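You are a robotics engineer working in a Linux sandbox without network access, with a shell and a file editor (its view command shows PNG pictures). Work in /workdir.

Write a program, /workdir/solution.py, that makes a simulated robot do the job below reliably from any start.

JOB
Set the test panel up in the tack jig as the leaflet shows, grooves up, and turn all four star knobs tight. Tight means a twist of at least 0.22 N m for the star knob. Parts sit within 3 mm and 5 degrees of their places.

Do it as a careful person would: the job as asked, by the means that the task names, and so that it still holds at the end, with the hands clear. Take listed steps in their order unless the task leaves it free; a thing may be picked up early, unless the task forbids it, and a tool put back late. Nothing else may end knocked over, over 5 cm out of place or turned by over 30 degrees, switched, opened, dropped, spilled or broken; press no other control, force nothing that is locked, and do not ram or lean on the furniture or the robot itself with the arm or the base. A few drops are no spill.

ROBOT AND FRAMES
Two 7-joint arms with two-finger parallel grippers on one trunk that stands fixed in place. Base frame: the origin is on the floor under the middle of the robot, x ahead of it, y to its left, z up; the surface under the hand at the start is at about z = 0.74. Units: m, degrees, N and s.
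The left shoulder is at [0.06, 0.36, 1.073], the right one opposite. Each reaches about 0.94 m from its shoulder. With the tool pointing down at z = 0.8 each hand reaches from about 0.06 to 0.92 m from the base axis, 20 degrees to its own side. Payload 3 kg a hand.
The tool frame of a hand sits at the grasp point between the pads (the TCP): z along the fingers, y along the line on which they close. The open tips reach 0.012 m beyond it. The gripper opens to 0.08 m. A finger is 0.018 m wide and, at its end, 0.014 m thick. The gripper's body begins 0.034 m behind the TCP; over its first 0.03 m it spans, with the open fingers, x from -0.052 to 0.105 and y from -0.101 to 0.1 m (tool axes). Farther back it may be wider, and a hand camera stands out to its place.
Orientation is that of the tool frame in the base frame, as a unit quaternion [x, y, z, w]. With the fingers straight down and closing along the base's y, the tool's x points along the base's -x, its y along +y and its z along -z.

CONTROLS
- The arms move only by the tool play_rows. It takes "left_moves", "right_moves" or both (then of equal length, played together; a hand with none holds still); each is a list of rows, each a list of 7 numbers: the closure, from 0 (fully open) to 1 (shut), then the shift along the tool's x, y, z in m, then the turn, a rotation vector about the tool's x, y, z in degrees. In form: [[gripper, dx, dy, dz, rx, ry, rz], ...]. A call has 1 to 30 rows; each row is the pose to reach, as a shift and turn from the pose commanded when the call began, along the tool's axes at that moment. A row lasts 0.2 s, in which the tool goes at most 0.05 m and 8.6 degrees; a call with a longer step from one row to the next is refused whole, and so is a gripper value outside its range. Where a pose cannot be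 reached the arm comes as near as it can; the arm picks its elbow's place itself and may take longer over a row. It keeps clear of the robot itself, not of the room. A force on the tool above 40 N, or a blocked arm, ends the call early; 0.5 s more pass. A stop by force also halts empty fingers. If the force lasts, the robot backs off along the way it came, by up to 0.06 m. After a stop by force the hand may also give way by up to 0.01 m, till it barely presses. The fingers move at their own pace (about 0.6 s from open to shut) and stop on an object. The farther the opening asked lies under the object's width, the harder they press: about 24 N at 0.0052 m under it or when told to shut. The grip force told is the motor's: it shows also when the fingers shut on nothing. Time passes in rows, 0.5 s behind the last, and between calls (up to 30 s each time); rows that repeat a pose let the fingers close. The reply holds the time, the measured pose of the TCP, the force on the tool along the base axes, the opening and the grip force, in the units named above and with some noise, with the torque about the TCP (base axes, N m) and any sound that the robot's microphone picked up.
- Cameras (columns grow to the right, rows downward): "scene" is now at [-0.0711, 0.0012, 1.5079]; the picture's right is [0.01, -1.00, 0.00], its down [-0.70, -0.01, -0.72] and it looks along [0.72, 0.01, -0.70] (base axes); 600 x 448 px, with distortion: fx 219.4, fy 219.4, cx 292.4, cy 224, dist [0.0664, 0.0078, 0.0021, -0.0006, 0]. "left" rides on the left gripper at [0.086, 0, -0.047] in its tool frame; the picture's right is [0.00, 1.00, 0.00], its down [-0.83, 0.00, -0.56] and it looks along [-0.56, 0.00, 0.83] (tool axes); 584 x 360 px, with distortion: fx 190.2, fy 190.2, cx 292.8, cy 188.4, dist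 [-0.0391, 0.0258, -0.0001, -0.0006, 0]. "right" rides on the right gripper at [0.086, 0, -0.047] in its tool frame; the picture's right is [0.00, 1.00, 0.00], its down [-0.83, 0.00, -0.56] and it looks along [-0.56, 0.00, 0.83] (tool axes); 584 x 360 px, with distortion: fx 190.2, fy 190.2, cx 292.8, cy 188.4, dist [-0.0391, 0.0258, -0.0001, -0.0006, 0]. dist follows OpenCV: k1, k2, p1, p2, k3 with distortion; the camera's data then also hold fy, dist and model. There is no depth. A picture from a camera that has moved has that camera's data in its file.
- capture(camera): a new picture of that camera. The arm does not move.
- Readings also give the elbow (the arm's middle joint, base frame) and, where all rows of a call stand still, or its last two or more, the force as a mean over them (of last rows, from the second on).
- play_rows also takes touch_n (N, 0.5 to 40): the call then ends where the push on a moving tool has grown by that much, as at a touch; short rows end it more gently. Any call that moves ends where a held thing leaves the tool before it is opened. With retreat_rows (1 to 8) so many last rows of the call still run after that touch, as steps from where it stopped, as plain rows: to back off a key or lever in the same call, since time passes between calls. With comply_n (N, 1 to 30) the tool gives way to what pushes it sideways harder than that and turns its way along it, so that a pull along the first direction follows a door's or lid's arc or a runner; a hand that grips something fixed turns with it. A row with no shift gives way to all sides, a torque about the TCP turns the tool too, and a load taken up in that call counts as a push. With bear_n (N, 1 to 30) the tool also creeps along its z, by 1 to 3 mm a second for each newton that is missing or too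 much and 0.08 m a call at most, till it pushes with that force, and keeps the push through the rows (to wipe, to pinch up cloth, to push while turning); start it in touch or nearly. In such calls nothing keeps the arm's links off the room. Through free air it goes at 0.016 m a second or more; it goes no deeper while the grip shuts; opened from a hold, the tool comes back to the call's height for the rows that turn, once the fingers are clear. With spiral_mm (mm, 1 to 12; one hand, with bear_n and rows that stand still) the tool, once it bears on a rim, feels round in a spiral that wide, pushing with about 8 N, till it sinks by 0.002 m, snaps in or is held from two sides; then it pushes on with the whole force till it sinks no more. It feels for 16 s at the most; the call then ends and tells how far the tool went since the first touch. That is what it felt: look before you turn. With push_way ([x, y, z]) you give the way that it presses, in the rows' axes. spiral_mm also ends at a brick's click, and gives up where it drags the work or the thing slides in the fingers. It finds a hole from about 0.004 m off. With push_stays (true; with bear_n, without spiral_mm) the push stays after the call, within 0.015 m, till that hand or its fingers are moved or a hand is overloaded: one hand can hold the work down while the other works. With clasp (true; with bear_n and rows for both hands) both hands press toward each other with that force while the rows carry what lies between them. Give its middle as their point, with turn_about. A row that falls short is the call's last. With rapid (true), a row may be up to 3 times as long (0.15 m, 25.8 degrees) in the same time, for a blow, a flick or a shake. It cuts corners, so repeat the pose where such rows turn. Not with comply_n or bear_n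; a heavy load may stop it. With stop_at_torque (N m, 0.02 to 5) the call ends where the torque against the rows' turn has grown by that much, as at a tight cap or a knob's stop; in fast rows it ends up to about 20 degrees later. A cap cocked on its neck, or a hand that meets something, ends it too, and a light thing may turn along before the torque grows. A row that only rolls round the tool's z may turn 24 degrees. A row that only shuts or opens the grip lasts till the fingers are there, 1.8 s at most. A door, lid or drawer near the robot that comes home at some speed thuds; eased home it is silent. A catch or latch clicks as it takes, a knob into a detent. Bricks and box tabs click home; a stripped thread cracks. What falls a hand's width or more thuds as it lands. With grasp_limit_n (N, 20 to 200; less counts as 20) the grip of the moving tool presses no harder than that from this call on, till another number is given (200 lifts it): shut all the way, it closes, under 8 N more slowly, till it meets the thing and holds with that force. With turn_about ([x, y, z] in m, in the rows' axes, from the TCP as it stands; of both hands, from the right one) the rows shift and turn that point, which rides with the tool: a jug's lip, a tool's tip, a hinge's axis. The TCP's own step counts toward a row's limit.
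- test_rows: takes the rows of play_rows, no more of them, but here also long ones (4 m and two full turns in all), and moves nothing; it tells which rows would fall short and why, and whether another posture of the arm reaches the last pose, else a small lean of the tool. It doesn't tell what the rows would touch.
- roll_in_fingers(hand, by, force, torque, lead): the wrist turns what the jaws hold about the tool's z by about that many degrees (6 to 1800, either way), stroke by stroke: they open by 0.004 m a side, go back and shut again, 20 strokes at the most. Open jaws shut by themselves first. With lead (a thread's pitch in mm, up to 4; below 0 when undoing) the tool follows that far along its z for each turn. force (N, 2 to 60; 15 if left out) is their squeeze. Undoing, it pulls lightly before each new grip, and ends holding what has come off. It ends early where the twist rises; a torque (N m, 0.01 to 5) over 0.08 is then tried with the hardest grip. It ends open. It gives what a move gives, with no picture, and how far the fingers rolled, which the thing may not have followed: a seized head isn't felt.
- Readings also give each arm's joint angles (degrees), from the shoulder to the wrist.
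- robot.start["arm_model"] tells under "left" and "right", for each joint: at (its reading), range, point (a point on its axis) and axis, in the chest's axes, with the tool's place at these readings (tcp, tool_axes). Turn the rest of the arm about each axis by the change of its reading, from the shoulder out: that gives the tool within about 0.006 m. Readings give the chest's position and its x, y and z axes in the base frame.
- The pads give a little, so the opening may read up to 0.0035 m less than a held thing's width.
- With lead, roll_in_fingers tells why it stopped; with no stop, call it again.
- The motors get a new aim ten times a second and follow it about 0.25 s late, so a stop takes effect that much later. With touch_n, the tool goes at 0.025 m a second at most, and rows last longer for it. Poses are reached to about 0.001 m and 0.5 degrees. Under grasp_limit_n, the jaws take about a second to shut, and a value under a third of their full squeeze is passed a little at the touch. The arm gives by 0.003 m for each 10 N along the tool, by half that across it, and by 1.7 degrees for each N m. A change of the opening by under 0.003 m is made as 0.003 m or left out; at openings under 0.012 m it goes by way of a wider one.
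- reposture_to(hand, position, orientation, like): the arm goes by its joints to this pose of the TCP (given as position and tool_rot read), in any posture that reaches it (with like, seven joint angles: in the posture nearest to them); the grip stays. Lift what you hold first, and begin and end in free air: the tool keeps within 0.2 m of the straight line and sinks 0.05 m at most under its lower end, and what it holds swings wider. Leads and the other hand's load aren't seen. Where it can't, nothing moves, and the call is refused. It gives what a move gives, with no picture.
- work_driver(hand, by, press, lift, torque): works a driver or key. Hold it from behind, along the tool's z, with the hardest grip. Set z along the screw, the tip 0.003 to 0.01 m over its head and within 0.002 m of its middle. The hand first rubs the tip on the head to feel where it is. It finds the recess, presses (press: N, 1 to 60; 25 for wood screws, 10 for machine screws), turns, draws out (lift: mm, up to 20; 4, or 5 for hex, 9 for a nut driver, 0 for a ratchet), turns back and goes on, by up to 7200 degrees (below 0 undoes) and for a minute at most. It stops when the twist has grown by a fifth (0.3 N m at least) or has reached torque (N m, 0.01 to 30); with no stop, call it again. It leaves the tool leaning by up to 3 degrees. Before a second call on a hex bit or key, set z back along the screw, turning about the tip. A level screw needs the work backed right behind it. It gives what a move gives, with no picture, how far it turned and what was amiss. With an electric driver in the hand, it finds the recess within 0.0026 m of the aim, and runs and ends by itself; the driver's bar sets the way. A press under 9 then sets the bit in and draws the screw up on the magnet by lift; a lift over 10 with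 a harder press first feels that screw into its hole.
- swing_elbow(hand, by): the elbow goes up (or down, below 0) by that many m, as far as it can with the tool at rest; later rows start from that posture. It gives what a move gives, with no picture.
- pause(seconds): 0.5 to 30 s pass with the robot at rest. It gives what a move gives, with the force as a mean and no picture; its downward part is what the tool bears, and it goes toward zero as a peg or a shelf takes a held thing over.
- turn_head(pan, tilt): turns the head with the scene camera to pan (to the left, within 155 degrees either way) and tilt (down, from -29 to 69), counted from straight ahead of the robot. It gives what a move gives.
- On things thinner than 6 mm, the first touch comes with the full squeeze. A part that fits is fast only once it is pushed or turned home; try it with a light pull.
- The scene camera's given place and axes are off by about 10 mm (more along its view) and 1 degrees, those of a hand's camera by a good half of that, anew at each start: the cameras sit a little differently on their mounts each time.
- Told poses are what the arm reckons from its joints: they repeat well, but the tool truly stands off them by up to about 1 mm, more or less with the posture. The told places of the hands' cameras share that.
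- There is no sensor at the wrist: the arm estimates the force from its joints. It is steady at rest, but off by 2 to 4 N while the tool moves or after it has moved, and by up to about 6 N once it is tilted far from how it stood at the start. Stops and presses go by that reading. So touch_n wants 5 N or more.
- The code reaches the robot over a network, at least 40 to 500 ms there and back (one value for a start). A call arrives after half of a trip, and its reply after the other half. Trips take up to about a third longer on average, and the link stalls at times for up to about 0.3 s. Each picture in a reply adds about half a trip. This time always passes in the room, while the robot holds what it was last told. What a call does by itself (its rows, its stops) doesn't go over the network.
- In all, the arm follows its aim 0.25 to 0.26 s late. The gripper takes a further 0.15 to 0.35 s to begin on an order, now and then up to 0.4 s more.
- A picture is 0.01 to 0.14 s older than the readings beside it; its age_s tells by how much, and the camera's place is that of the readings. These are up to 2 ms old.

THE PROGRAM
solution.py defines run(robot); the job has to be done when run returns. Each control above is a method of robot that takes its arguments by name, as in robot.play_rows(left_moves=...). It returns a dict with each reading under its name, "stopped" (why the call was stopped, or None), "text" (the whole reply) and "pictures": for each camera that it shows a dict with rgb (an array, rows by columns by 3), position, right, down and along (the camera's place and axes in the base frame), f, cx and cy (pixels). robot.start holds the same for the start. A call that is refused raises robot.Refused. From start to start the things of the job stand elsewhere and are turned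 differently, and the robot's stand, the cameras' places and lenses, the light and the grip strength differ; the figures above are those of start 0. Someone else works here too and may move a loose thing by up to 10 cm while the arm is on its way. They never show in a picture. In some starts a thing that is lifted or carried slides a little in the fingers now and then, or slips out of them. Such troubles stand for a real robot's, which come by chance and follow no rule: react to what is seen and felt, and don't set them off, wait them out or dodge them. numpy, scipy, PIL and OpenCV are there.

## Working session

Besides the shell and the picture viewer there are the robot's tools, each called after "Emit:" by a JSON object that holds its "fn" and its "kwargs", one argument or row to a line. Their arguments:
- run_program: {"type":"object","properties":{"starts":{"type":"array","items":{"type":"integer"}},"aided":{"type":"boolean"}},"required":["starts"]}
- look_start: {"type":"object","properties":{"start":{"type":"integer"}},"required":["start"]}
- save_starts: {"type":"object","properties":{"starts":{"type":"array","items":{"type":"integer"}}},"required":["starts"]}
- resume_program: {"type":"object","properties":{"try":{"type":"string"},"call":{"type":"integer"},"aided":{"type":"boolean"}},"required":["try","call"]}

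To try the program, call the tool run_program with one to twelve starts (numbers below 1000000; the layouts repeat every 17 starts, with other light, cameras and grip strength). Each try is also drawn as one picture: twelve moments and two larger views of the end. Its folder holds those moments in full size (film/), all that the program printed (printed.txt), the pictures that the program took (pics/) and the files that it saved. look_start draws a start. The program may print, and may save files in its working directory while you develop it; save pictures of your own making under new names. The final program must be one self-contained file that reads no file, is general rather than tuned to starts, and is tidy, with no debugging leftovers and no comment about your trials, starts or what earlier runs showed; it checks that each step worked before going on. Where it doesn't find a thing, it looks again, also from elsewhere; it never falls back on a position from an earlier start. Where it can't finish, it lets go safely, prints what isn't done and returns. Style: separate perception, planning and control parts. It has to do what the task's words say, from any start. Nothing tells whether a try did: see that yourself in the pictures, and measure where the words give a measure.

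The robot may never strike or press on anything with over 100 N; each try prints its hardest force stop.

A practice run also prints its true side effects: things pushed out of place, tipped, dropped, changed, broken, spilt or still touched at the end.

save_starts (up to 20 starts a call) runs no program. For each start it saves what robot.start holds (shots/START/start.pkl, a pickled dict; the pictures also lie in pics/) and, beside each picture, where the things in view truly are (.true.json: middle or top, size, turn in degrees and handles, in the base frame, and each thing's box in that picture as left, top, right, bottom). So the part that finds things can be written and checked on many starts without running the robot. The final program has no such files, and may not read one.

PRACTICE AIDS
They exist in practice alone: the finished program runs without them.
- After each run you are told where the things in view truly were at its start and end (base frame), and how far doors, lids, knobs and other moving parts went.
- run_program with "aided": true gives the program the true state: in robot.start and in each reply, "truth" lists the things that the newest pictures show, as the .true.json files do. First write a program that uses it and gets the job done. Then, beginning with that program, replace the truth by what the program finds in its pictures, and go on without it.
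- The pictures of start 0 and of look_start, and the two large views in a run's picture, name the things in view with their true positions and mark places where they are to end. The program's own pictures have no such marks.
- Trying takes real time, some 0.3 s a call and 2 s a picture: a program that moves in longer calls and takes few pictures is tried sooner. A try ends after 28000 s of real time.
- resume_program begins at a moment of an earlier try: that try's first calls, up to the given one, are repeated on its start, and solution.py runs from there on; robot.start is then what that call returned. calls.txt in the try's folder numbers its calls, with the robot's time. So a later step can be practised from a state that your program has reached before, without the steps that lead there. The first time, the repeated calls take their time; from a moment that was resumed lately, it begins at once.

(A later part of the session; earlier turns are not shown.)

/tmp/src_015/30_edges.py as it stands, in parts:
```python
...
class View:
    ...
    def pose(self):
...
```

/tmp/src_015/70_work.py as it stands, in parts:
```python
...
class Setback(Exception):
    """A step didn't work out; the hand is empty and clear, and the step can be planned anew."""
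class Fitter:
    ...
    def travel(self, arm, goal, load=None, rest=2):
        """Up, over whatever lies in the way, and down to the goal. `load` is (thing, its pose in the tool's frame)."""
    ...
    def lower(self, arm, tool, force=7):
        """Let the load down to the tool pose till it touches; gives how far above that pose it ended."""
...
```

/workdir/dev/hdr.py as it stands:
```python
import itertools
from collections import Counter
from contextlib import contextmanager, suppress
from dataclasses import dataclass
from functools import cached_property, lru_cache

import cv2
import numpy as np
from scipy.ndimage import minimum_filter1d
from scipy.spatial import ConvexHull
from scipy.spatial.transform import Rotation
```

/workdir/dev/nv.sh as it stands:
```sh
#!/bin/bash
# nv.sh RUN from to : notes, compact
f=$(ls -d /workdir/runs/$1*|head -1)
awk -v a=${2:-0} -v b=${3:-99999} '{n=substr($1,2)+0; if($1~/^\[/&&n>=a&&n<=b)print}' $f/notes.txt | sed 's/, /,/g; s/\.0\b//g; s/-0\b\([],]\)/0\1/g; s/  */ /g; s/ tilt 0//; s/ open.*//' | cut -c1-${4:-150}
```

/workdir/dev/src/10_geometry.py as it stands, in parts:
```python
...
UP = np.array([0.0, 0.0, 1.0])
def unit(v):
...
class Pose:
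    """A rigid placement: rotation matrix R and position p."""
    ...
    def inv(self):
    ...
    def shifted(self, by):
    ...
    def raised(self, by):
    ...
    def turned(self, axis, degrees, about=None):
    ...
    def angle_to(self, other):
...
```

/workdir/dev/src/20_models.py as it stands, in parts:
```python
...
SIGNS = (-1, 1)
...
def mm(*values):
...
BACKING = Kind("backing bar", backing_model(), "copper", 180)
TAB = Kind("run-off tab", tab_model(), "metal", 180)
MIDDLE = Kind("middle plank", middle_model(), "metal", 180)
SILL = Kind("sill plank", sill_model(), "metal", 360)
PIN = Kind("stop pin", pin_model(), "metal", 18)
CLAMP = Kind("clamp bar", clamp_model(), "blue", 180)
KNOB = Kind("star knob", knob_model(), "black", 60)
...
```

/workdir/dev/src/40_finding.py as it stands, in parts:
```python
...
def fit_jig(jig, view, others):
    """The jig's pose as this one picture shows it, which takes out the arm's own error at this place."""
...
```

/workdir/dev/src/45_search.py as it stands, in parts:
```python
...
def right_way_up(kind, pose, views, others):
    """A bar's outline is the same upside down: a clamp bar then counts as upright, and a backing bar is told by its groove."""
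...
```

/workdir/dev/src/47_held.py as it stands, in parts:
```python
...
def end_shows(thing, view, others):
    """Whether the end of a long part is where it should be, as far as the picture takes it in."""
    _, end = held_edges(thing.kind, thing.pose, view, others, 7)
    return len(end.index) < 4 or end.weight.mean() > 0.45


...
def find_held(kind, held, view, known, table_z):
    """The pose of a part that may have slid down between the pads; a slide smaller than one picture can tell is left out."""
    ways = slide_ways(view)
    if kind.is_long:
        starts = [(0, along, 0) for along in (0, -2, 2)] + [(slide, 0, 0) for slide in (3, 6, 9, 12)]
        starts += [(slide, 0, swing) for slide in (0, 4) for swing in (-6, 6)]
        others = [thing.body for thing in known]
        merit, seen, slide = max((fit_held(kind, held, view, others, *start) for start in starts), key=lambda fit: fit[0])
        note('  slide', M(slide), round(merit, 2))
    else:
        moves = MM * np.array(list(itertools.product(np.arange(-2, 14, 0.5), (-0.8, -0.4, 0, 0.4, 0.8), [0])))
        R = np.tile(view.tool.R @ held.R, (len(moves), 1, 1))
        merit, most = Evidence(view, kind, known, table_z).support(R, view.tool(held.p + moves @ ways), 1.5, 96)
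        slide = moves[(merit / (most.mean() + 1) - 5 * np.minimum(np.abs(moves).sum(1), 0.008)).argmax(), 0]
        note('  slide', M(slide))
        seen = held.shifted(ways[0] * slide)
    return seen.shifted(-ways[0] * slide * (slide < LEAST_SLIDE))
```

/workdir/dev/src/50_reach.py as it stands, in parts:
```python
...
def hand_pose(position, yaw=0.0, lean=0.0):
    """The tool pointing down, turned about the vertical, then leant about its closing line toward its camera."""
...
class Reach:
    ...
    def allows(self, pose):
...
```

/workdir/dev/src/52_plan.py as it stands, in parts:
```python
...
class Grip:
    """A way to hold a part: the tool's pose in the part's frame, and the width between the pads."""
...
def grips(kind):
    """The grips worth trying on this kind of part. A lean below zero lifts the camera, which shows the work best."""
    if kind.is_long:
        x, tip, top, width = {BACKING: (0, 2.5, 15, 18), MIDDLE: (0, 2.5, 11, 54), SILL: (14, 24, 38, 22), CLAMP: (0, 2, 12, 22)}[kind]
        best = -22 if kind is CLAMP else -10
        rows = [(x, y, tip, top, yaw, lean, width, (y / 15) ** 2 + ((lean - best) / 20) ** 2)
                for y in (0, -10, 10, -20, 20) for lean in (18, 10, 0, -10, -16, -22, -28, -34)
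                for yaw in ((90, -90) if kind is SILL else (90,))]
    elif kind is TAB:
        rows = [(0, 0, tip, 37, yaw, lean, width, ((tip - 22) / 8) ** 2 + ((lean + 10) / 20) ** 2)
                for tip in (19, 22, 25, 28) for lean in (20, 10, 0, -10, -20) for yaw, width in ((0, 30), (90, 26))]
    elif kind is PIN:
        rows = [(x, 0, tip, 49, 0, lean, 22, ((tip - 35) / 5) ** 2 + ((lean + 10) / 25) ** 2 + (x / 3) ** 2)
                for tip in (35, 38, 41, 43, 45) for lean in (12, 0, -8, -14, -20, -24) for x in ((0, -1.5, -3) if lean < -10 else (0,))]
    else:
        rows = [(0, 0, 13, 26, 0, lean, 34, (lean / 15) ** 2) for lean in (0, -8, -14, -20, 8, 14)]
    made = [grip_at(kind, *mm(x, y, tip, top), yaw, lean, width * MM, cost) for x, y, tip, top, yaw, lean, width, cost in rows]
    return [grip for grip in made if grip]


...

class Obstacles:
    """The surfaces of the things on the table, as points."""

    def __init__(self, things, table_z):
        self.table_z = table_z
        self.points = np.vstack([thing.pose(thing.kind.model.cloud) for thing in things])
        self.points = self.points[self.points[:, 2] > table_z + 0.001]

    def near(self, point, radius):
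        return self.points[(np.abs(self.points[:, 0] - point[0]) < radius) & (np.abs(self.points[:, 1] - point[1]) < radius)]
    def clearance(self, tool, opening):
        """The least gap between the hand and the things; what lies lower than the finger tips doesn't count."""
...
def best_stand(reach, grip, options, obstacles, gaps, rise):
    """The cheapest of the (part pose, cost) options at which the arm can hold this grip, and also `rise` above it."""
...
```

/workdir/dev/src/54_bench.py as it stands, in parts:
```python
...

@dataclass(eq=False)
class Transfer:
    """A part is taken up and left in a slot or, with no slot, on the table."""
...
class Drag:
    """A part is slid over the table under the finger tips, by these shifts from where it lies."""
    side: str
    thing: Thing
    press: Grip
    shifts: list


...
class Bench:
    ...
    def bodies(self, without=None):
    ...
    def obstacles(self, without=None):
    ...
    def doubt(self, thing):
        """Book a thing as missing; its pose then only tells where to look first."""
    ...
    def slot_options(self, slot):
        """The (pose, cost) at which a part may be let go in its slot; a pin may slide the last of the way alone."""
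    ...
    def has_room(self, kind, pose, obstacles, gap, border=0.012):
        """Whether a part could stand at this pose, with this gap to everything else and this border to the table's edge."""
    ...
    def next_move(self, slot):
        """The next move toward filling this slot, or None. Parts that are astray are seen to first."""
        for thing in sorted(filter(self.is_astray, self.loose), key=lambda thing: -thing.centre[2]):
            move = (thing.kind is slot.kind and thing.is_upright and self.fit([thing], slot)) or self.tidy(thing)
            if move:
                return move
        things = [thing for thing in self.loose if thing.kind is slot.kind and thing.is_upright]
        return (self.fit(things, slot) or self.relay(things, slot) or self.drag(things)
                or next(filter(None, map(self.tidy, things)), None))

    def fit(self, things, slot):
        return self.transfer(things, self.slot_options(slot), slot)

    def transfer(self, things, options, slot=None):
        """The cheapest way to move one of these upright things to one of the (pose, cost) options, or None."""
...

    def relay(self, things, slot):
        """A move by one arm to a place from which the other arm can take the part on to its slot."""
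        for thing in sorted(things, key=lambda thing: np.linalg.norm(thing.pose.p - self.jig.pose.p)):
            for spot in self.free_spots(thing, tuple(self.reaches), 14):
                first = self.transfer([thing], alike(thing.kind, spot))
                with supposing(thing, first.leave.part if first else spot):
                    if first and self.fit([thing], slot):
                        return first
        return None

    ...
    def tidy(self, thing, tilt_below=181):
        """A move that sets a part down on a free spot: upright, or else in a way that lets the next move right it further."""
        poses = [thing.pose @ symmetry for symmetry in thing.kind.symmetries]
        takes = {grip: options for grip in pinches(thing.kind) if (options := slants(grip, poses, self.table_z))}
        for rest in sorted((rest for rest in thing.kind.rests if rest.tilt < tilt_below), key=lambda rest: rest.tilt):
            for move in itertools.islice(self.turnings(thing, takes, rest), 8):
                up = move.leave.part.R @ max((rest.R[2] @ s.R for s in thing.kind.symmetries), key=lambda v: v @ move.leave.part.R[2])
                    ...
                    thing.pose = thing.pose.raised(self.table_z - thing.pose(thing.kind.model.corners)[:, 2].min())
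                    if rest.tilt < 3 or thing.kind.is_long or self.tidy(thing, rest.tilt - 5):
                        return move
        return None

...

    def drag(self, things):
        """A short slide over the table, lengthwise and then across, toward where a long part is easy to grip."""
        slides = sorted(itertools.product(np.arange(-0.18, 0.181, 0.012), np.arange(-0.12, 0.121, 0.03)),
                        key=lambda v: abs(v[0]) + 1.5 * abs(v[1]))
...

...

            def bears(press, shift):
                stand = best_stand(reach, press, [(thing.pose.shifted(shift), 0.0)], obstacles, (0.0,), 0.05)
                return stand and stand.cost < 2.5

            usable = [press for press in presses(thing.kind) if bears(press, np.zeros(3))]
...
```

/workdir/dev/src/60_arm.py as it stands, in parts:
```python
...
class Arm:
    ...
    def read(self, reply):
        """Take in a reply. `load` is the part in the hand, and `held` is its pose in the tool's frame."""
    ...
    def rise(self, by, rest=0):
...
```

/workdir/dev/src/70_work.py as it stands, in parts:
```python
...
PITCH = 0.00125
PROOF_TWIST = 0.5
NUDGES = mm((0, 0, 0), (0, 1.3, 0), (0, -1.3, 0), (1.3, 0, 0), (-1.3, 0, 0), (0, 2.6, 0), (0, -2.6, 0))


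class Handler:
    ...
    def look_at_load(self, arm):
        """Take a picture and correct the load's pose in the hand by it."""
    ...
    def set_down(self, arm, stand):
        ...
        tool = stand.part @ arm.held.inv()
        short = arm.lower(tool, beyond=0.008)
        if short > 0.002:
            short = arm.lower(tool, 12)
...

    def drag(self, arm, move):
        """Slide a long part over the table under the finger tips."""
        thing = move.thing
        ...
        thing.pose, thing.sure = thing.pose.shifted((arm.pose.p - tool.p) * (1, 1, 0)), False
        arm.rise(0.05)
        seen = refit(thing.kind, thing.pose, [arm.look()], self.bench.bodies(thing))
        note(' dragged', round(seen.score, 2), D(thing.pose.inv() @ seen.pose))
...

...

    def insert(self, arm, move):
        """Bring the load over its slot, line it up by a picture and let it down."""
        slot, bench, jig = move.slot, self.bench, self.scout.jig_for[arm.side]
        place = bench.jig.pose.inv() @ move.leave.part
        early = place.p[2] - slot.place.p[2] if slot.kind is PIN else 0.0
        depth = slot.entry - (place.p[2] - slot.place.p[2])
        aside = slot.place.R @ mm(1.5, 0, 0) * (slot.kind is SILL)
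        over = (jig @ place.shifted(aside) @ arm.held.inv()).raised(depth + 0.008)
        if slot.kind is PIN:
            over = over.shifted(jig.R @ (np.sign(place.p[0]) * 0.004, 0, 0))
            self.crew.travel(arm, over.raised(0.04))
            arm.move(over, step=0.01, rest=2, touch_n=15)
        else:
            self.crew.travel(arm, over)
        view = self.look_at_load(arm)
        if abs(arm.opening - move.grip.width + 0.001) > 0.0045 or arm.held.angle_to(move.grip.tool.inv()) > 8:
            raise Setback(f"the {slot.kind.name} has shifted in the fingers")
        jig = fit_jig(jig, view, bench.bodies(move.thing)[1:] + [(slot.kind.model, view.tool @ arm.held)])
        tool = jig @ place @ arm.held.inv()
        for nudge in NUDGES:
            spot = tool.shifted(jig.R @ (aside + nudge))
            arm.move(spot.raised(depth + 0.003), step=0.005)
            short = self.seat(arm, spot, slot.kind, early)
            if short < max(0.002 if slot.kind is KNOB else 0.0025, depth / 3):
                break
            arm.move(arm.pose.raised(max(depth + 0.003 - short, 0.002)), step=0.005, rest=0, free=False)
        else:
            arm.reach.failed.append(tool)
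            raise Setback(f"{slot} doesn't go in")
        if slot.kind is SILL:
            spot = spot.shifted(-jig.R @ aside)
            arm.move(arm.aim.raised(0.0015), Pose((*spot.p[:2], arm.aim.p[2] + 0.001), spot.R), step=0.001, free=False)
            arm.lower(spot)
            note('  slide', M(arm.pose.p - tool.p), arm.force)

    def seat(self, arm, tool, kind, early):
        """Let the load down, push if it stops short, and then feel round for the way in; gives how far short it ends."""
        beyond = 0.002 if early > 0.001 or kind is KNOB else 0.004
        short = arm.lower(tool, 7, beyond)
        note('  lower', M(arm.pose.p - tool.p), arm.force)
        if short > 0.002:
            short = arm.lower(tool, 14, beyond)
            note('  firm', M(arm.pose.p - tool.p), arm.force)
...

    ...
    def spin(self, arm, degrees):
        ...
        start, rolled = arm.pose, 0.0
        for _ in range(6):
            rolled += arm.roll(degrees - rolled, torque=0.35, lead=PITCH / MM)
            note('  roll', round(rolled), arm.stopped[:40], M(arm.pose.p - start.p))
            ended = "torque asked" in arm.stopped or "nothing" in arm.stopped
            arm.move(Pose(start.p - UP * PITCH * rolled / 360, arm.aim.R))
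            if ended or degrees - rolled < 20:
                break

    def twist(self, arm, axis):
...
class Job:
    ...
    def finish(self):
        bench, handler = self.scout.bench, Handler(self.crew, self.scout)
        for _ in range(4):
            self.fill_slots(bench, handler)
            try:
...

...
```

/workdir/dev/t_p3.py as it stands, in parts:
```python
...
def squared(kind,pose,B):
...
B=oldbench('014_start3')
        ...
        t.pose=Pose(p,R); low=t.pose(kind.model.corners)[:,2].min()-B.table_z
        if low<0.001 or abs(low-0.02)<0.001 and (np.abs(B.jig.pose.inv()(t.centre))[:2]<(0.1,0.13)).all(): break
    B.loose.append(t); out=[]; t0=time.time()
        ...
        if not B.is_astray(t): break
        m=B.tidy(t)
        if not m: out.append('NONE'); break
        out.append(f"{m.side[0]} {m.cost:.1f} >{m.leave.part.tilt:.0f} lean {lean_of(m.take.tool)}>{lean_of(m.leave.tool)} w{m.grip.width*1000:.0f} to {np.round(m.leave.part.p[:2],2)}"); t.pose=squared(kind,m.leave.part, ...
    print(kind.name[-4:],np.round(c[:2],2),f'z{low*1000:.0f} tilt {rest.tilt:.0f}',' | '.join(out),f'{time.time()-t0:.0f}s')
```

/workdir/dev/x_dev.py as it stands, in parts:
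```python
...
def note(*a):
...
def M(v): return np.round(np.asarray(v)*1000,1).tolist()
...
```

```bash
cd /workdir/dev; ./nv.sh 018_start32 316 336 140; for s in 27 28 31 32 33 35 38; do ./nv.sh 018_start$s 0 2000 150 | awk '/FIT/{if(l)print l; l=""; if($0~/clamp|plank|backing/) l=$3" "$4" "$5; else l=""; next} l&&/lower|firm|spiral/{l=l" | "$2" "$3} l&&/sits/&&!/ 4 /{sub(/.*(bar|plank) 1/,""); l=l" S"$0} ' | sed 's/ true.*//; s/\[0,0,[-0-9.]*\]//'| grep -E "firm|clamp" | cut -c1-160; done
```

```text
[316] dragged 0.87 [0.9,-0.1,0] [0,0,-0.6]
[316] FIT the near clamp bar right 0.5 [0,1.7,16.5] lean 22 t=714
[318] sight 0.98 [-0.3,-0.1,0] [0,0,-0.1] true [-0.5,0.1,0.8] yaw -0.4
[326] slide [11.5 -0.8 -3. 0. ] 0.46
[326] held [0.2,-0.7,11.8] [0,0,0] true [0,-4.4,12] yaw 0.3
[328] lower [0.1,0.1,12.6] [ 0.1 -2.1 -1.7]
[329] firm [0.5,-0.4,12.6] [ 1.8 -2. -0.7]
[330] spiral [-0.3,4.7,-4.8] [ 1.4 -2.2 -0.1] ): it sank and bears again,or i
[333] sits the near clamp bar 1 0.76 [0.8,-0.8,0] [0,0,0.2] true [0.5,0,5] yaw 0 tilt 4
[333] FIT the far left star knob left 0.2 [0,0,25] lean 0 t=755
[336] sight 0.76 [0.1,-0.5,0] [0,0,1.9] true [-0.1,0.4,0.8] yaw 29.4
the near backing | lower [-0.1,0.1,3.7] | firm [-0.2,-0.5,-0.7] S 0.84 [0.6,0.7,0] 
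the far sill | lower [-0.3,0.1,10.2] | firm [0.9,-0.2,10.3] | lower [-0.2,0.2,10.2] | firm [-0.1,-0.2,10.2] | lower [0,0.1,10.5] | firm [0.6,0.1,10.3] | lower [
the far sill | lower [0.1,0.1,10.8] | firm [1,-0.2,10.8] | lower [-0.5,0,10.8] | firm [0.6,-0.6,10.7] | lower [0.1,0.1,10.7] | firm [0,0.3,10.6] | lower [-0.4,0
the far clamp | lower [0,-0.2,22.3] | firm [0.1,-0.1,22.3] | spiral [-0.2,1,5.6] S 0.9 [0.5,-0.1,0] 
the near clamp | lower [0.2,-0.2,5.6] | firm [0.3,0,5.6] | spiral [0,-0.9,0.3] S 0.94 [0.8,-0.7,0] 
the far backing | lower [0.1,-0.2,4.1] | firm [1,-0.8,4.6] | spiral [-1.5,0.9,-0.7] S 0.92 [0,0.2,0] 
the far clamp | lower [0.7,0.1,22.7] | firm [-0.4,0.2,11.6] | spiral [-2.6,0.6,11.7] | lower [-0.5,-0.3,11.6] | firm [-0.4,-0.3,11.6] | spiral [-1.6,0.6,-0.2] S
the near clamp | lower [1.2,0.5,12.5] | firm [0.4,0.4,12.5] | spiral [0.1,0,0.3] S 0.96 [0,1.3,0] 
the far backing | lower [-0.2,-0.4,3.4] | firm [-0.3,-0.7,3.1] | spiral [-2,-1.2,-1.3] S 0.91 [-0.5,-0.3,0] 
the far clamp | lower [0.1,0.5,22.2] | firm [0.4,0.4,22.2] | spiral [-0.7,-0.6,10.9] | lower [0.4,-0.2,22.1] | firm [1.1,-0.4,21.8] | spiral [-0.7,-4,10.9] | lo
the near clamp | lower [0.3,0.2,13.2] | firm [0.2,0.2,13.2] | spiral [-0.3,-1.1,1.1] S 0.92 [-0.2,-0.5,0] 
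the far clamp | lower [0.2,-0.4,-0.6] S 0.92 [-0.2,-1,0] 
the near clamp | lower [0.1,0.1,12.6] | firm [0.5,-0.4,12.6] | spiral [-0.3,4.7,-4.8] S 0.76 [0.8,-0.8,0] 
the far backing | lower [0.8,0,3.4] | firm [0.3,0.5,-0.5] S 0.94 [-0.4,-0.9,0] 
the far clamp | lower [0,0.2,-0.5] S 0.94 [0.5,0.3,0] 
the near clamp | lower [0.3,-0.1,0.5] S 0.94 [1,0.3,0] 
the far clamp | lower [0.8,0.2,21.7] | firm [0.5,-0.1,21.4] | spiral [-0.1,0.8,9.4] | lower [2.2,-0.3,11.8] | firm [1.4,-0.7,10.5] | spiral [-1,-1.1,-0.1] S 0.9
the near clamp | lower [-0.4,0.2,6.2] | firm [0.4,-0.8,1.1] S 0.87 [1,-0.5,0] 
the far clamp | lower [-0.4,-0.3,0.2] S 0.91 [0.8,-0.2,0] 
the near clamp | lower [0.4,0.3,-0.2] S 0.94 [-0.1,-0.4,0] 
```

```bash
cd /workdir/dev; python - <<'E'
p='src/70_work.py'; s=open(p).read()
a=s.index('    def insert(self'); b=s.index('    def seat(self')
s=s[:a]+'''    def insert(self, arm, move):
        """Bring the load over its slot and let it down, a little to one side or another if it doesn't go in."""
        slot, jig = move.slot, self.scout.jig_for[arm.side]
        place = self.bench.jig.pose.inv() @ move.leave.part
        early = place.p[2] - slot.place.p[2]
        depth, aside = slot.entry - early, slot.place.R @ mm(1.5, 0, 0) * (slot.kind is SILL)
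        over = (jig @ place.shifted(aside) @ arm.held.inv()).raised(depth + 0.008)
        if slot.kind is PIN:
            over = over.shifted(jig.R @ (np.sign(place.p[0]) * 0.004, 0, 0))
            self.crew.travel(arm, over.raised(0.04))
            arm.move(over, step=0.01, rest=2, touch_n=15)
        else:
            self.crew.travel(arm, over)
        nudge = np.zeros(3)
        for attempt, usual_nudge in enumerate(NUDGES):
            tool, high_end = self.line_up(arm, move, place)
            nudge = nudge - mm(0, high_end, 0) if attempt and high_end else usual_nudge
            spot = tool.shifted(jig.R @ (aside + nudge))
            arm.move(spot.raised(depth + 0.003), step=0.005)
            short = self.seat(arm, spot, slot.kind, early)
            if short < LEEWAY.get(slot.kind, 0.003):
                break
            clear = max(depth + 0.004 - short * (not slot.kind.is_long), 0.003)
            arm.move(arm.pose.raised(clear), step=0.005, rest=2, free=False)
            if slot.kind is KNOB and attempt % 3 == 0:
                self.feel_slide(arm, spot.raised(depth))
        else:
            arm.reach.failed.append(tool)
            raise Setback(f"{slot} doesn't go in")
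        if slot.kind is SILL:
            spot = spot.shifted(-jig.R @ aside)
            arm.move(arm.aim.raised(0.0015), Pose((*spot.p[:2], arm.aim.p[2] + 0.001), spot.R), step=0.001, free=False)
            arm.lower(spot)
            note('  slide', M(arm.pose.p - tool.p), arm.force)

    def line_up(self, arm, move, place):
        """From a picture over the slot: the tool's pose that brings the load to its place, and which end has swung up (0 for none)."""
        bench, kind, jig = self.bench, move.slot.kind, self.scout.jig_for[arm.side]
        view = self.look_at_load(arm)
        load = view.tool @ arm.held
        jig = fit_jig(jig, view, bench.bodies(move.thing)[1:] + [(kind.model, load)])
        tool, swing = jig @ place @ arm.held.inv(), arm.held.angle_to(move.grip.tool.inv())
        if abs(arm.opening - move.grip.width + 0.001) > 0.0045 or swing > 12 or swing > 2.5 and not (
                arm.reach.allows(tool) and bench.obstacles(move.thing).clearance(tool, move.leave.opening) > 0):
            raise Setback(f"the {kind.name} has shifted in the fingers")
        lengthwise = jig.R.T @ load.R[:, 1]
        return tool, np.sign(lengthwise[1] * lengthwise[2]) * (abs(lengthwise[2]) > 0.04)

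    def feel_slide(self, arm, on_tip):
        """Find how far the knob has slid down in the fingers, by setting the rim of its hub on the stud's tip."""
        height, on_tip = arm.aim.p[2] - on_tip.p[2], on_tip.shifted(on_tip.R[:, 1] * 0.005)
        arm.move(on_tip.raised(height + 0.002), step=0.005)
        slide = arm.lower(on_tip, beyond=0.007)
        note('  felt', M(slide))
        arm.held = arm.held.shifted(-UP @ on_tip.R * slide)
        arm.move(arm.pose.raised(0.005), step=0.005, rest=2, free=False)

'''+s[b:]
s=s.replace('''PROOF_TWIST = 0.5
''','''PROOF_TWIST = 0.5
LEEWAY = {TAB: 0.0025, BACKING: 0.0025, PIN: 0.005, KNOB: 0.0015}
''')
s=s.replace('''        beyond = 0.002 if early > 0.001 or kind is KNOB else 0.004
        short = arm.lower(tool, 7, beyond)
        note('  lower', M(arm.pose.p - tool.p), arm.force)
        if short > 0.002:
''','''        beyond = 0.002 if early > 0.001 else 0.004
        short = arm.lower(tool, 7, beyond)
        note('  lower', M(arm.pose.p - tool.p), arm.force)
        if short > 0.002 and kind is not KNOB:
''')
s=s.replace('''            ended = "torque asked" in arm.stopped or "nothing" in arm.stopped
            arm.move(Pose(start.p - UP * PITCH * rolled / 360, arm.aim.R))
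            if ended or degrees - rolled < 20:
                break
''','''            if "nothing" in arm.stopped:
                return
            tight = "torque asked" in arm.stopped
            arm.move(Pose(start.p - UP * PITCH * rolled / 360, arm.aim.R))
            if tight or degrees - rolled < 20:
                return
''')
s=s.replace("short = arm.lower(tool, beyond=0.008)\n        if short > 0.002:","short = arm.lower(tool, beyond=0.016)\n        if short > 0.002:")
open(p,'w').write(s)

p='src/47_held.py'; s=open(p).read()
s=s.replace('end.weight.mean() > 0.45','end.weight.mean() > 0.65')
s=s.replace('''    if kind.is_long:
        starts''','''    if kind.is_long and (view.tool @ held).tilt < 20:
        starts''')
open(p,'w').write(s)

p='src/52_plan.py'; s=open(p).read()
s=s.replace('''rows = [(0, 0, 13, 26, 0, lean, 34, (lean / 15) ** 2) for lean in (0, -8, -14, -20, 8, 14)]''','''rows = [(0, 0, 13, 26, 0, lean, 34, (lean / 15) ** 2 + AWKWARD * (abs(lean) > 10)) for lean in (0, -8, -12, -16, -20, 8, 12)]''')
s=s.replace('''@dataclass(eq=False)
class Slot:''','''AWKWARD = 10.0


@dataclass(eq=False)
class Slot:''')
open(p,'w').write(s)
p='src/54_bench.py'; s=open(p).read()
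s=s.replace('''        return (self.fit(things, slot) or self.relay(things, slot) or self.drag(things)
                or next(filter(None, map(self.tidy, things)), None))

    def fit(self, things, slot):
        return self.transfer(things, self.slot_options(slot), slot)
''','''        return (self.fit(things, slot) or self.relay(things, slot) or self.drag(things) or self.fit(things, slot, np.inf)
                or self.relay(things, slot, np.inf) or next(filter(None, map(self.tidy, things)), None))

    def fit(self, things, slot, limit=AWKWARD):
        move = self.transfer(things, self.slot_options(slot), slot)
        return move if move and move.cost < limit else None
''')
s=s.replace('''    def relay(self, things, slot):
        """A move by one arm to a place from which the other arm can take the part on to its slot."""''','''    def relay(self, things, slot, limit=AWKWARD):
        """A move to a place from which either arm can take the part on to its slot."""''')
s=s.replace("if first and self.fit([thing], slot):","if first and self.fit([thing], slot, limit):")
open(p,'w').write(s)
E
grep -n "def seat" -A16 src/70_work.py; grep -h FIT /workdir/runs/018_*/notes.txt | awk '{for(i=1;i<=NF;i++) if($i=="left"||$i=="right"){c=$(i+1)}; if(c+0>3) print}' | cut -c1-70 | head
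```

```text
192:    def seat(self, arm, tool, kind, early):
193-        """Let the load down, push if it stops short, and then feel round for the way in; gives how far short it ends."""
194-        beyond = 0.002 if early > 0.001 else 0.004
195-        short = arm.lower(tool, 7, beyond)
196-        note('  lower', M(arm.pose.p - tool.p), arm.force)
197-        if short > 0.002 and kind is not KNOB:
198-            short = arm.lower(tool, 14, beyond)
199-            note('  firm', M(arm.pose.p - tool.p), arm.force)
200-        if short > 0.0025 and kind in (BACKING, TAB, PIN, CLAMP) and early < 0.001:
201-            arm.press([arm.aim] * 3, 8, spiral_mm=3)
202-            short = arm.pose.p[2] - tool.p[2]
203-            note('  spiral', M(arm.pose.p - tool.p), arm.force, arm.stopped[28:60])
204-        return short
205-
206-    def start_thread(self, arm):
207-        """Screw the knob that is held on its stud's tip most of the way down, and try it with a light pull."""
208-        start, arm.load = arm.pose, None
[310] FIT the far left stop pin left 7.4 [-1.8, 0.0, 54.8] lean 14 t=7
[342] FIT the far right stop pin right 9.0 [-1.1, 0.0, 57.6] lean 24 t
[231] FIT the far left stop pin left 7.4 [-1.8, 0.0, 54.8] lean 14 t=5
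[263] FIT the far right stop pin right 9.0 [-1.1, 0.0, 57.6] lean 24 t
[270] FIT the far left stop pin left 7.4 [-1.8, 0.0, 54.8] lean 14 t=6
[302] FIT the far right stop pin right 9.0 [-1.1, 0.0, 57.6] lean 24 t
[215] FIT the far left stop pin left 9.1 [-1.1, 0.0, 57.6] lean 24 t=4
[246] FIT the far right stop pin right 8.9 [-1.1, 0.0, 57.6] lean 24 t
[182] FIT the far left stop pin left 9.1 [-1.1, 0.0, 57.6] lean 24 t=4
[224] FIT the far right stop pin right 8.9 [-1.1, 0.0, 57.6] lean 24 t
```

```bash
cd /workdir/dev; python - <<'E'
p='src/52_plan.py'; s=open(p).read()
s=s.replace('AWKWARD = 10.0','AWKWARD = 20.0')
s=s.replace('''class Obstacles:
''','''def toppling_presses(kind, pose, ahead):
    """Ways to set both finger tips, leaning ahead, on the leading upper edge of a long part that lies at this pose."""
    centre, corners = pose(kind.middle), pose(kind.model.corners)
    top = corners[corners[:, 2] > corners[:, 2].max() - 0.001]
    spot = np.append((centre + ahead * (((top - centre) @ ahead).max() - 0.003))[:2], top[0, 2])
    tools = [hand_pose((0, 0, 0), np.degrees(np.arctan2(ahead[1], ahead[0])), lean) for lean in (-35, -30, -40)]
    return [Grip(pose.inv() @ tool.shifted(spot - tool((-0.009, 0, 0.012))), 0.06, 0.0) for tool in tools]


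class Obstacles:
''')
open(p,'w').write(s)
p='src/54_bench.py'; s=open(p).read()
s=s.replace('''    """A part is slid over the table under the finger tips, by these shifts from where it lies."""
    side: str
    thing: Thing
    press: Grip
    shifts: list
''','''    """The finger tips bear on a long part and go by these shifts; it slides along or, if it isn't upright, rolls over."""
    side: str
    thing: Thing
    press: Grip
    shifts: list
''')
s=s.replace('''self.fit([thing], slot)) or self.tidy(thing)''','''self.fit([thing], slot)) or self.topple(thing) or self.tidy(thing)''')
s=s.replace('''if rest.tilt < 3 or thing.kind.is_long or self.tidy(thing, rest.tilt - 5):''','''if rest.tilt < 3 or self.topple(thing) or self.tidy(thing, rest.tilt - 5):''')
s=s.replace('''    def drag(self, things):
''','''    def topple(self, thing):
        """A pull at the upper edge of a long part on its side or back, which rolls it a quarter turn toward upright."""
        kind, pose, corners = thing.kind, thing.pose, thing.pose(thing.kind.model.corners)
        if not kind.is_long or pose.tilt < 45 or abs(pose.R[2, 1]) > 0.03 or corners[:, 2].min() > self.table_z + 0.003:
            return None
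        obstacles = self.obstacles(thing)
        for ahead in np.outer(SIGNS, unit(np.cross(pose.R[:, 1], UP))):
            rolled, shift = pose.turned(np.cross(UP, ahead), 90), ahead * 0.024
            footprint = Pose(thing.centre + shift, np.column_stack([ahead, np.cross(UP, ahead), UP]))
            if (rolled.tilt < pose.tilt or kind is CLAMP) and self.has_room(kind, footprint, obstacles, 0.006):
                for press, side in itertools.product(toppling_presses(kind, pose, ahead), self.reaches):
                    if all(self.bears(side, press, pose.shifted(v), obstacles) for v in (0, shift, shift - UP * 0.008)):
                        return Drag(side, thing, press, [shift])
        return None

    def bears(self, side, press, pose, obstacles):
        """Whether this arm can well bear on a part at this pose."""
        stand = best_stand(self.reaches[side], press, [(pose, 0.0)], obstacles, (0.0,), 0.05)
        return stand is not None and stand.cost < 2.5

    def drag(self, things):
''')
s=s.replace('''                stand = best_stand(reach, press, [(thing.pose.shifted(shift), 0.0)], obstacles, (0.0,), 0.05)
                return stand and stand.cost < 2.5
''','''                return self.bears(side, press, thing.pose.shifted(shift), obstacles)
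''')
open(p,'w').write(s)
p='src/70_work.py'; s=open(p).read()
s=s.replace('''        """Slide a long part over the table under the finger tips."""''','''        """Slide a long part over the table under the finger tips, or roll it over; then it has to be looked for again."""''')
s=s.replace('''        arm.rise(0.05)
        seen = refit''','''        arm.rise(0.05, rest=2)
        if not thing.is_upright:
            self.bench.doubt(thing)
            return
        seen = refit''')
s=s.replace("beyond = 0.002 if early > 0.001 else 0.004","beyond = 0.002 if kind is PIN and early > 0.001 else 0.004")
open(p,'w').write(s)
s=open('t_p3.py').read()
s=s.replace('''        m=B.tidy(t)
        if not m: out.append('NONE'); break
''','''        m=B.topple(t) or B.tidy(t)
        if not m: out.append('NONE'); break
        if isinstance(m,Drag):
            out.append(f'{m.side[0]} topple {np.round(m.shifts[0][:2]*1000)}'); q=t.pose.turned(np.cross(UP,m.shifts[0]),90,t.centre).shifted(m.shifts[0]*.7); t.pose=right_way_up(kind,squared(kind,q,B),[],[]) if kind is CLAMP else squared(kind,q,B); t.pose=t.pose.raised(B.table_z-t.pose(kind.model.corners)[:,2].min()); continue
''').replace("range(4):\n        if not B.is_a","range(6):\n        if not B.is_a")
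s=s.replace("        if low<0.001 or","        if kind is CLAMP and rest.tilt>170: continue\n        if low<0.001 or")
open('t_p3.py','w').write(s)
E
python -c "
from lib import *
for k in (BACKING,CLAMP,MIDDLE,SILL): print(k.name,[round(r.tilt) for r in k.rests])"; python t_p3.py 2 "backing bar,backing bar,backing bar,clamp bar,sill plank,middle plank" 18
```

```text
backing bar [0, 90, 180]
clamp bar [0, 90, 180]
middle plank [0, 180]
sill plank [0, 90, 149, 90, 66]
 bar [ 0.8  -0.29] z0 tilt 90 NONE 3s
 bar [0.56 0.19] z0 tilt 90 l 1.0 >90 lean 0>0 w15 to [0.7 0.5] | l topple [24. -0.] 1s
 bar [ 0.57 -0.1 ] z0 tilt 90 l 1.0 >90 lean 0>0 w15 to [0.7 0.5] | l topple [24. -0.] 1s
 bar [0.58 0.28] z0 tilt 90 l 0.8 >90 lean 0>0 w12 to [0.68 0.38] | l topple [24. -0.] 1s
lank [0.74 0.28] z0 tilt 66 l 9.2 >66 lean 0>0 w38 to [0.7  0.35] | l topple [24. -0.] 2s
lank [ 0.59 -0.35] z0 tilt 180 NONE 5s
 bar [ 0.8  -0.27] z0 tilt 180 NONE 2s
 bar [ 0.6  -0.01] z0 tilt 90 r topple [-23.   7.] 0s
 bar [ 0.64 -0.34] z0 tilt 90 r 2.4 >90 lean 5>5 w15 to [0.59 0.05] | r topple [-24.   0.] 3s
 bar [ 0.71 -0.07] z20 tilt 90 NONE 4s
lank [0.62 0.23] z0 tilt 66 r topple [-22.   9.] 0s
lank [0.68 0.16] z20 tilt 180 NONE 5s
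 bar [ 0.6  -0.06] z0 tilt 90 l 0.9 >90 lean 0>0 w15 to [0.7 0.5] | l topple [24. -0.] 1s
 bar [ 0.57 -0.34] z0 tilt 90 r 1.2 >90 lean 0>0 w15 to [0.59 0.05] | r topple [-24.   0.] 3s
 bar [0.6  0.19] z0 tilt 180 l 3.1 >180 lean -5>-5 w18 to [0.6  0.17] | r topple [-24.   0.] | r topple [-24.   0.] 2s
 bar [0.61 0.09] z0 tilt 90 r topple [-24.  -3.] 0s
lank [0.62 0.26] z0 tilt 90 l 4.5 >66 lean 0>0 w38 to [0.7  0.35] | l topple [24. -0.] 1s
lank [0.58 0.28] z0 tilt 180 l topple [24.  2.] | r topple [-24.  -2.] 0s
```

```bash
cd /workdir/dev; ls; wc -l src/*.py; cat build.py; cat x_dev.py; cat x_exp.py; ls /workdir; ls /workdir/runs 2>/dev/null | tail -30
```

```text
base.py
build.py
cal.pkl
cal0.py
fitjig.py
geo.py
hdr.py
jig0.pkl
ld.py
lib.py
mont.py
nv.sh
old
rl.py
src
t_cal.py
t_col.py
t_d0.py
t_d1.py
t_d2.py
t_dbg.py
t_f1.py
t_f2.py
t_f3.py
t_find.py
t_g1.py
t_g2.py
t_g3.py
t_g4.py
t_h0.py
t_h1.py
t_h2.py
t_h3.py
t_h4.py
t_h5.py
t_h6.py
t_h7.py
t_h8.py
t_id.py
t_ins.py
t_k1.py
t_k2.py
t_k3.py
t_m.py
t_mask.py
t_p2.py
t_p3.py
t_p4.py
t_p5.py
t_p6.py
t_plan.py
t_roll.py
t_s1.py
t_tr.py
t_v.py
tv.sh
x_collect.py
x_dev.py
x_exp.py
   254 src/10_geometry.py
   144 src/20_models.py
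   203 src/30_edges.py
   256 src/40_finding.py
   267 src/45_search.py
    69 src/47_held.py
   101 src/50_reach.py
   239 src/52_plan.py
   304 src/54_bench.py
   182 src/60_arm.py
   156 src/65_scout.py
   369 src/70_work.py
  2544 total
import sys,glob,os
here=os.path.dirname(os.path.abspath(__file__))
parts=[open(here+'/doc.py').read().rstrip()+'\n\n' if os.path.exists(here+'/doc.py') else '',open(here+'/hdr.py').read().rstrip()]
s=parts[0]+parts[1]
for f in sorted(glob.glob(here+'/src/*.py'))+sys.argv[1:]: s+='\n\n\n'+open(f).read().strip()
open('/workdir/solution.py','w').write(s+'\n')
compile(s,'solution.py','exec')
# ---- development harness
import pickle,time,traceback,os
KINDS={k.name:k for k in (BACKING,TAB,MIDDLE,SILL,PIN,CLAMP,KNOB,RACK,JIG)}
LOG=[]; VIEWS=[]; LINES=[]; CALLS=[0]; TRUTH=[None]
def plain(x):
    if isinstance(x,Pose): return ('Pose',x.p.copy(),x.R.copy())
    if isinstance(x,Kind): return ('Kind',x.name)
    if isinstance(x,Model): return ('Model',[k.name for k in KINDS.values() if k.model is x][0])
    if isinstance(x,Thing): return ('Thing',x.kind.name,plain(x.pose),x.score,x.sure)
    if isinstance(x,View): return ('View',x.number)
    if isinstance(x,(list,tuple)): return [plain(y) for y in x]
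    if isinstance(x,dict): return {(k.name if hasattr(k,'name') else k):plain(v) for k,v in x.items()}
    if isinstance(x,(int,float,str,np.ndarray,np.generic,type(None))): return x
    return None
def rich(x):
    if isinstance(x,tuple):
        if x[0]=='Pose': return Pose(x[1],x[2])
        if x[0]=='Kind': return KINDS[x[1]]
        if x[0]=='Thing': return Thing(KINDS[x[1]],rich(x[2]),*x[3:])
    if isinstance(x,list): return [rich(y) for y in x]
    if isinstance(x,dict): return {k:rich(v) for k,v in x.items()}
    return x
def note(*a):
    LINES.append(f'[{CALLS[0]}] '+' '.join(str(x) for x in a)); open('notes.txt','a').write(LINES[-1]+'\n')
def M(v): return np.round(np.asarray(v)*1000,1).tolist()
def D(pose): return f"{M(pose.p)} {np.round(Rotation.from_matrix(pose.R).as_rotvec(degrees=True),1).tolist()}"
_init=View.__init__
def _view_init(self,picture,camera=None,opening=0.08):
    _init(self,picture,camera,opening); self.number=len(VIEWS); VIEWS.append((dict(picture),camera,opening,CALLS[0]))
View.__init__=_view_init
DEPTH=[0]
def traced(f):
    def g(*a,**k):
        args=plain(a); DEPTH[0]+=1
        try: r=f(*a,**k)
        finally: DEPTH[0]-=1
        if not DEPTH[0]: LOG.append((f.__name__,CALLS[0],args,plain(k),plain(r),TRUTH[0]))
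        return r
    return g
for _n in ('fit_upright','find_held','fit_jig','find_parts','calibrate','refit','identify','end_shows','best_fit'):
    if _n in globals(): globals()[_n]=traced(globals()[_n])
class Spy:
    def __init__(s,r): s.r=r; s.start=r.start; s.Refused=r.Refused
    def __getattr__(s,n):
        def call(**k):
            CALLS[0]+=1; rep=getattr(s.r,n)(**k)
            if rep.get('truth'): TRUTH[0]=rep['truth']
            if n=='test_rows': open('trace.txt','a').write(f'[{CALLS[0]}] test {rep.get("text")}\n')
            elif n!='capture':
                sd='left' if 'left_moves' in k or k.get('hand')=='left' else 'right'
                o={a:b for a,b in k.items() if 'moves' not in a}
                snd=[l for l in rep.get('text','').split('\n') if 'ound' in l or 'heard' in l]
                open('trace.txt','a').write(f"[{CALLS[0]}] t={rep['time_s']} {n} {sd} n={len(k.get(sd+'_moves',[]))} {o} p={M(rep[sd+'_position'])} F={rep[sd+'_force']} T={rep[sd+'_torque']} open={rep[sd+'_opening']} grip={rep[sd+'_grip_force']} j={[round(x) for x in rep[sd+'_joint angles']]} stop={rep.get('stopped')} {snd}\n")
            if 'time_s' in rep: CLOCK[0]=rep['time_s']
            return rep
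        return call
def truth_near(kind,pose):
    best=None
    for t in TRUTH[0] or []:
        if t['name']==kind.name:
            d=np.array(t['centre'])-pose(kind.middle)
            if best is None or np.linalg.norm(d)<np.linalg.norm(best[0]): best=(d,t)
    return f"true {M(best[0])} yaw {wrap(best[1]['yaw']+90-pose.yaw,min(kind.period,180)):.1f} tilt {best[1]['tilt']}" if best else ''
def snapshot(J):
    B=J.scout.bench; C=J.crew
    d=plain(dict(cams={s:(a.camera.told,a.camera.error,a.camera.table_tone) for s,a in C.arms.items()},jig_for=J.scout.jig_for,jig=B.jig.pose,loose=B.loose,missing=B.missing,
        fitted=[(B.slots.index(s),t) for s,t in B.fitted.items()],busy=list(C.busy),outline=B.outline,easy={s:list(a.easy_posture) for s,a in C.arms.items()},failed={s:a.reach.failed for s,a in C.arms.items()}))
    d['start']={k:C.arms['left'].robot.start[k] for k in('chest position','arm_model')}
    SNAPS[CALLS[0]]=d; pickle.dump(SNAPS,open('snaps.pkl','wb'))
SNAPS={}; CLOCK=[0]
def restore(robot,path,call):
    d=pickle.load(open(path,'rb'))[call]; CALLS[0]=call
    robot.start={**d.pop('start'),**robot.start}
    d=rich(d); J=Job(robot); C=J.crew
    for s,a in C.arms.items():
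        a.camera=HandCamera(d['cams'][s][0]); a.camera.error,a.camera.table_tone=d['cams'][s][1:]; a.easy_posture=d['easy'][s]; a.reach.failed=d['failed'][s]
    J.scout.jig_for=d['jig_for']; C.busy=set(d['busy']); B=C.bench=J.scout.bench=Bench({s:a.reach for s,a in C.arms.items()},d['jig'],d['outline']); B.loose=d['loose']; B.missing=d['missing']
    for i,t in d['fitted']: B.fitted[B.slots[i]]=t
    return J
def lean_of(T): return round(np.degrees(np.arcsin(T.R[2,0])))
def describe(J,slot,m):
    snapshot(J); t=f't={CLOCK[0]:.0f}'
    if m is None: return f'NO MOVE {slot} {t}'
    if isinstance(m,Drag): return f'DRAG {m.thing.kind.name} {M(m.thing.pose.p)} {M(m.shifts[-1])} lean {lean_of(m.press.tool)} {t}'
    if m.slot: return f'FIT {slot} {m.side} {m.cost:.1f} {M(m.grip.tool.p)} lean {lean_of(m.grip.tool)} {t}'
    return f'MOVE {m.thing.kind.name} {m.side} {m.cost:.1f} {M(m.thing.centre)} tilt {m.take.part.tilt:.0f}>{m.leave.part.tilt:.0f} lean {lean_of(m.take.tool)}>{lean_of(m.leave.tool)} w {M(m.grip.width)} to {M(m.leave.part.p)} {t}'
def dump():
    cams={id(c):(plain(c.told),c.error,c.table_tone) for p,c,o,n in VIEWS if c}
    pickle.dump((LOG,[(p,cams.get(id(c)),o,n) for p,c,o,n in VIEWS]),open('log.pkl','wb'))
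def harness(body):
    def run(robot):
        try: body(Spy(robot))
        except Exception: note(traceback.format_exc()); print(traceback.format_exc().strip().split("\n")[-1])
        dump()
    return run

_run=run
run=harness(_run)
def body(robot):
    J=restore(robot,'/workdir/runs/018_start27/snaps.pkl',182); CALLS[0]=195; L=J.crew.arms['left']; R=J.crew.arms['right']
    L.closure=1.0
    def show(tag):
        L.look(); print(tag,M(L.pose.p),L.force,L.torque,[(x['name'][:4],M(np.array(x['centre'])-(.755,.05,.76)),x['yaw'],x['tilt']) for x in TRUTH[0] if ('plank' in x['name'] or 'tab' in x['name'])])
    show('at')
    base=L.aim
    for dx,dy in ((1.5,0),(3,0),(4.5,0),(6,0)):
        T=base.shifted(mm(dx,dy,0))
        L.move(L.aim.raised(0.004),free=False); L.move(T.raised(0.004)); s=L.lower(T.raised(-0.0105)); show(f'{dx} {dy} short {M(s)}')
        if s<0.003: break
run=harness(body)
dev
pics
runs
shots
solution.py
start0
v
015_start14
015_start2
015_start3
015_start4
015_start5
015_start7
016_start17
016_start18
016_start19
016_start20
016_start21
016_start22
016_start23
016_start24
016_start25
016_start26
017_start17
017_start18
017_start19
018_start27
018_start28
018_start29
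018_start30
018_start31
018_start32
018_start33
018_start35
018_start38
019_start30
020_start27
```

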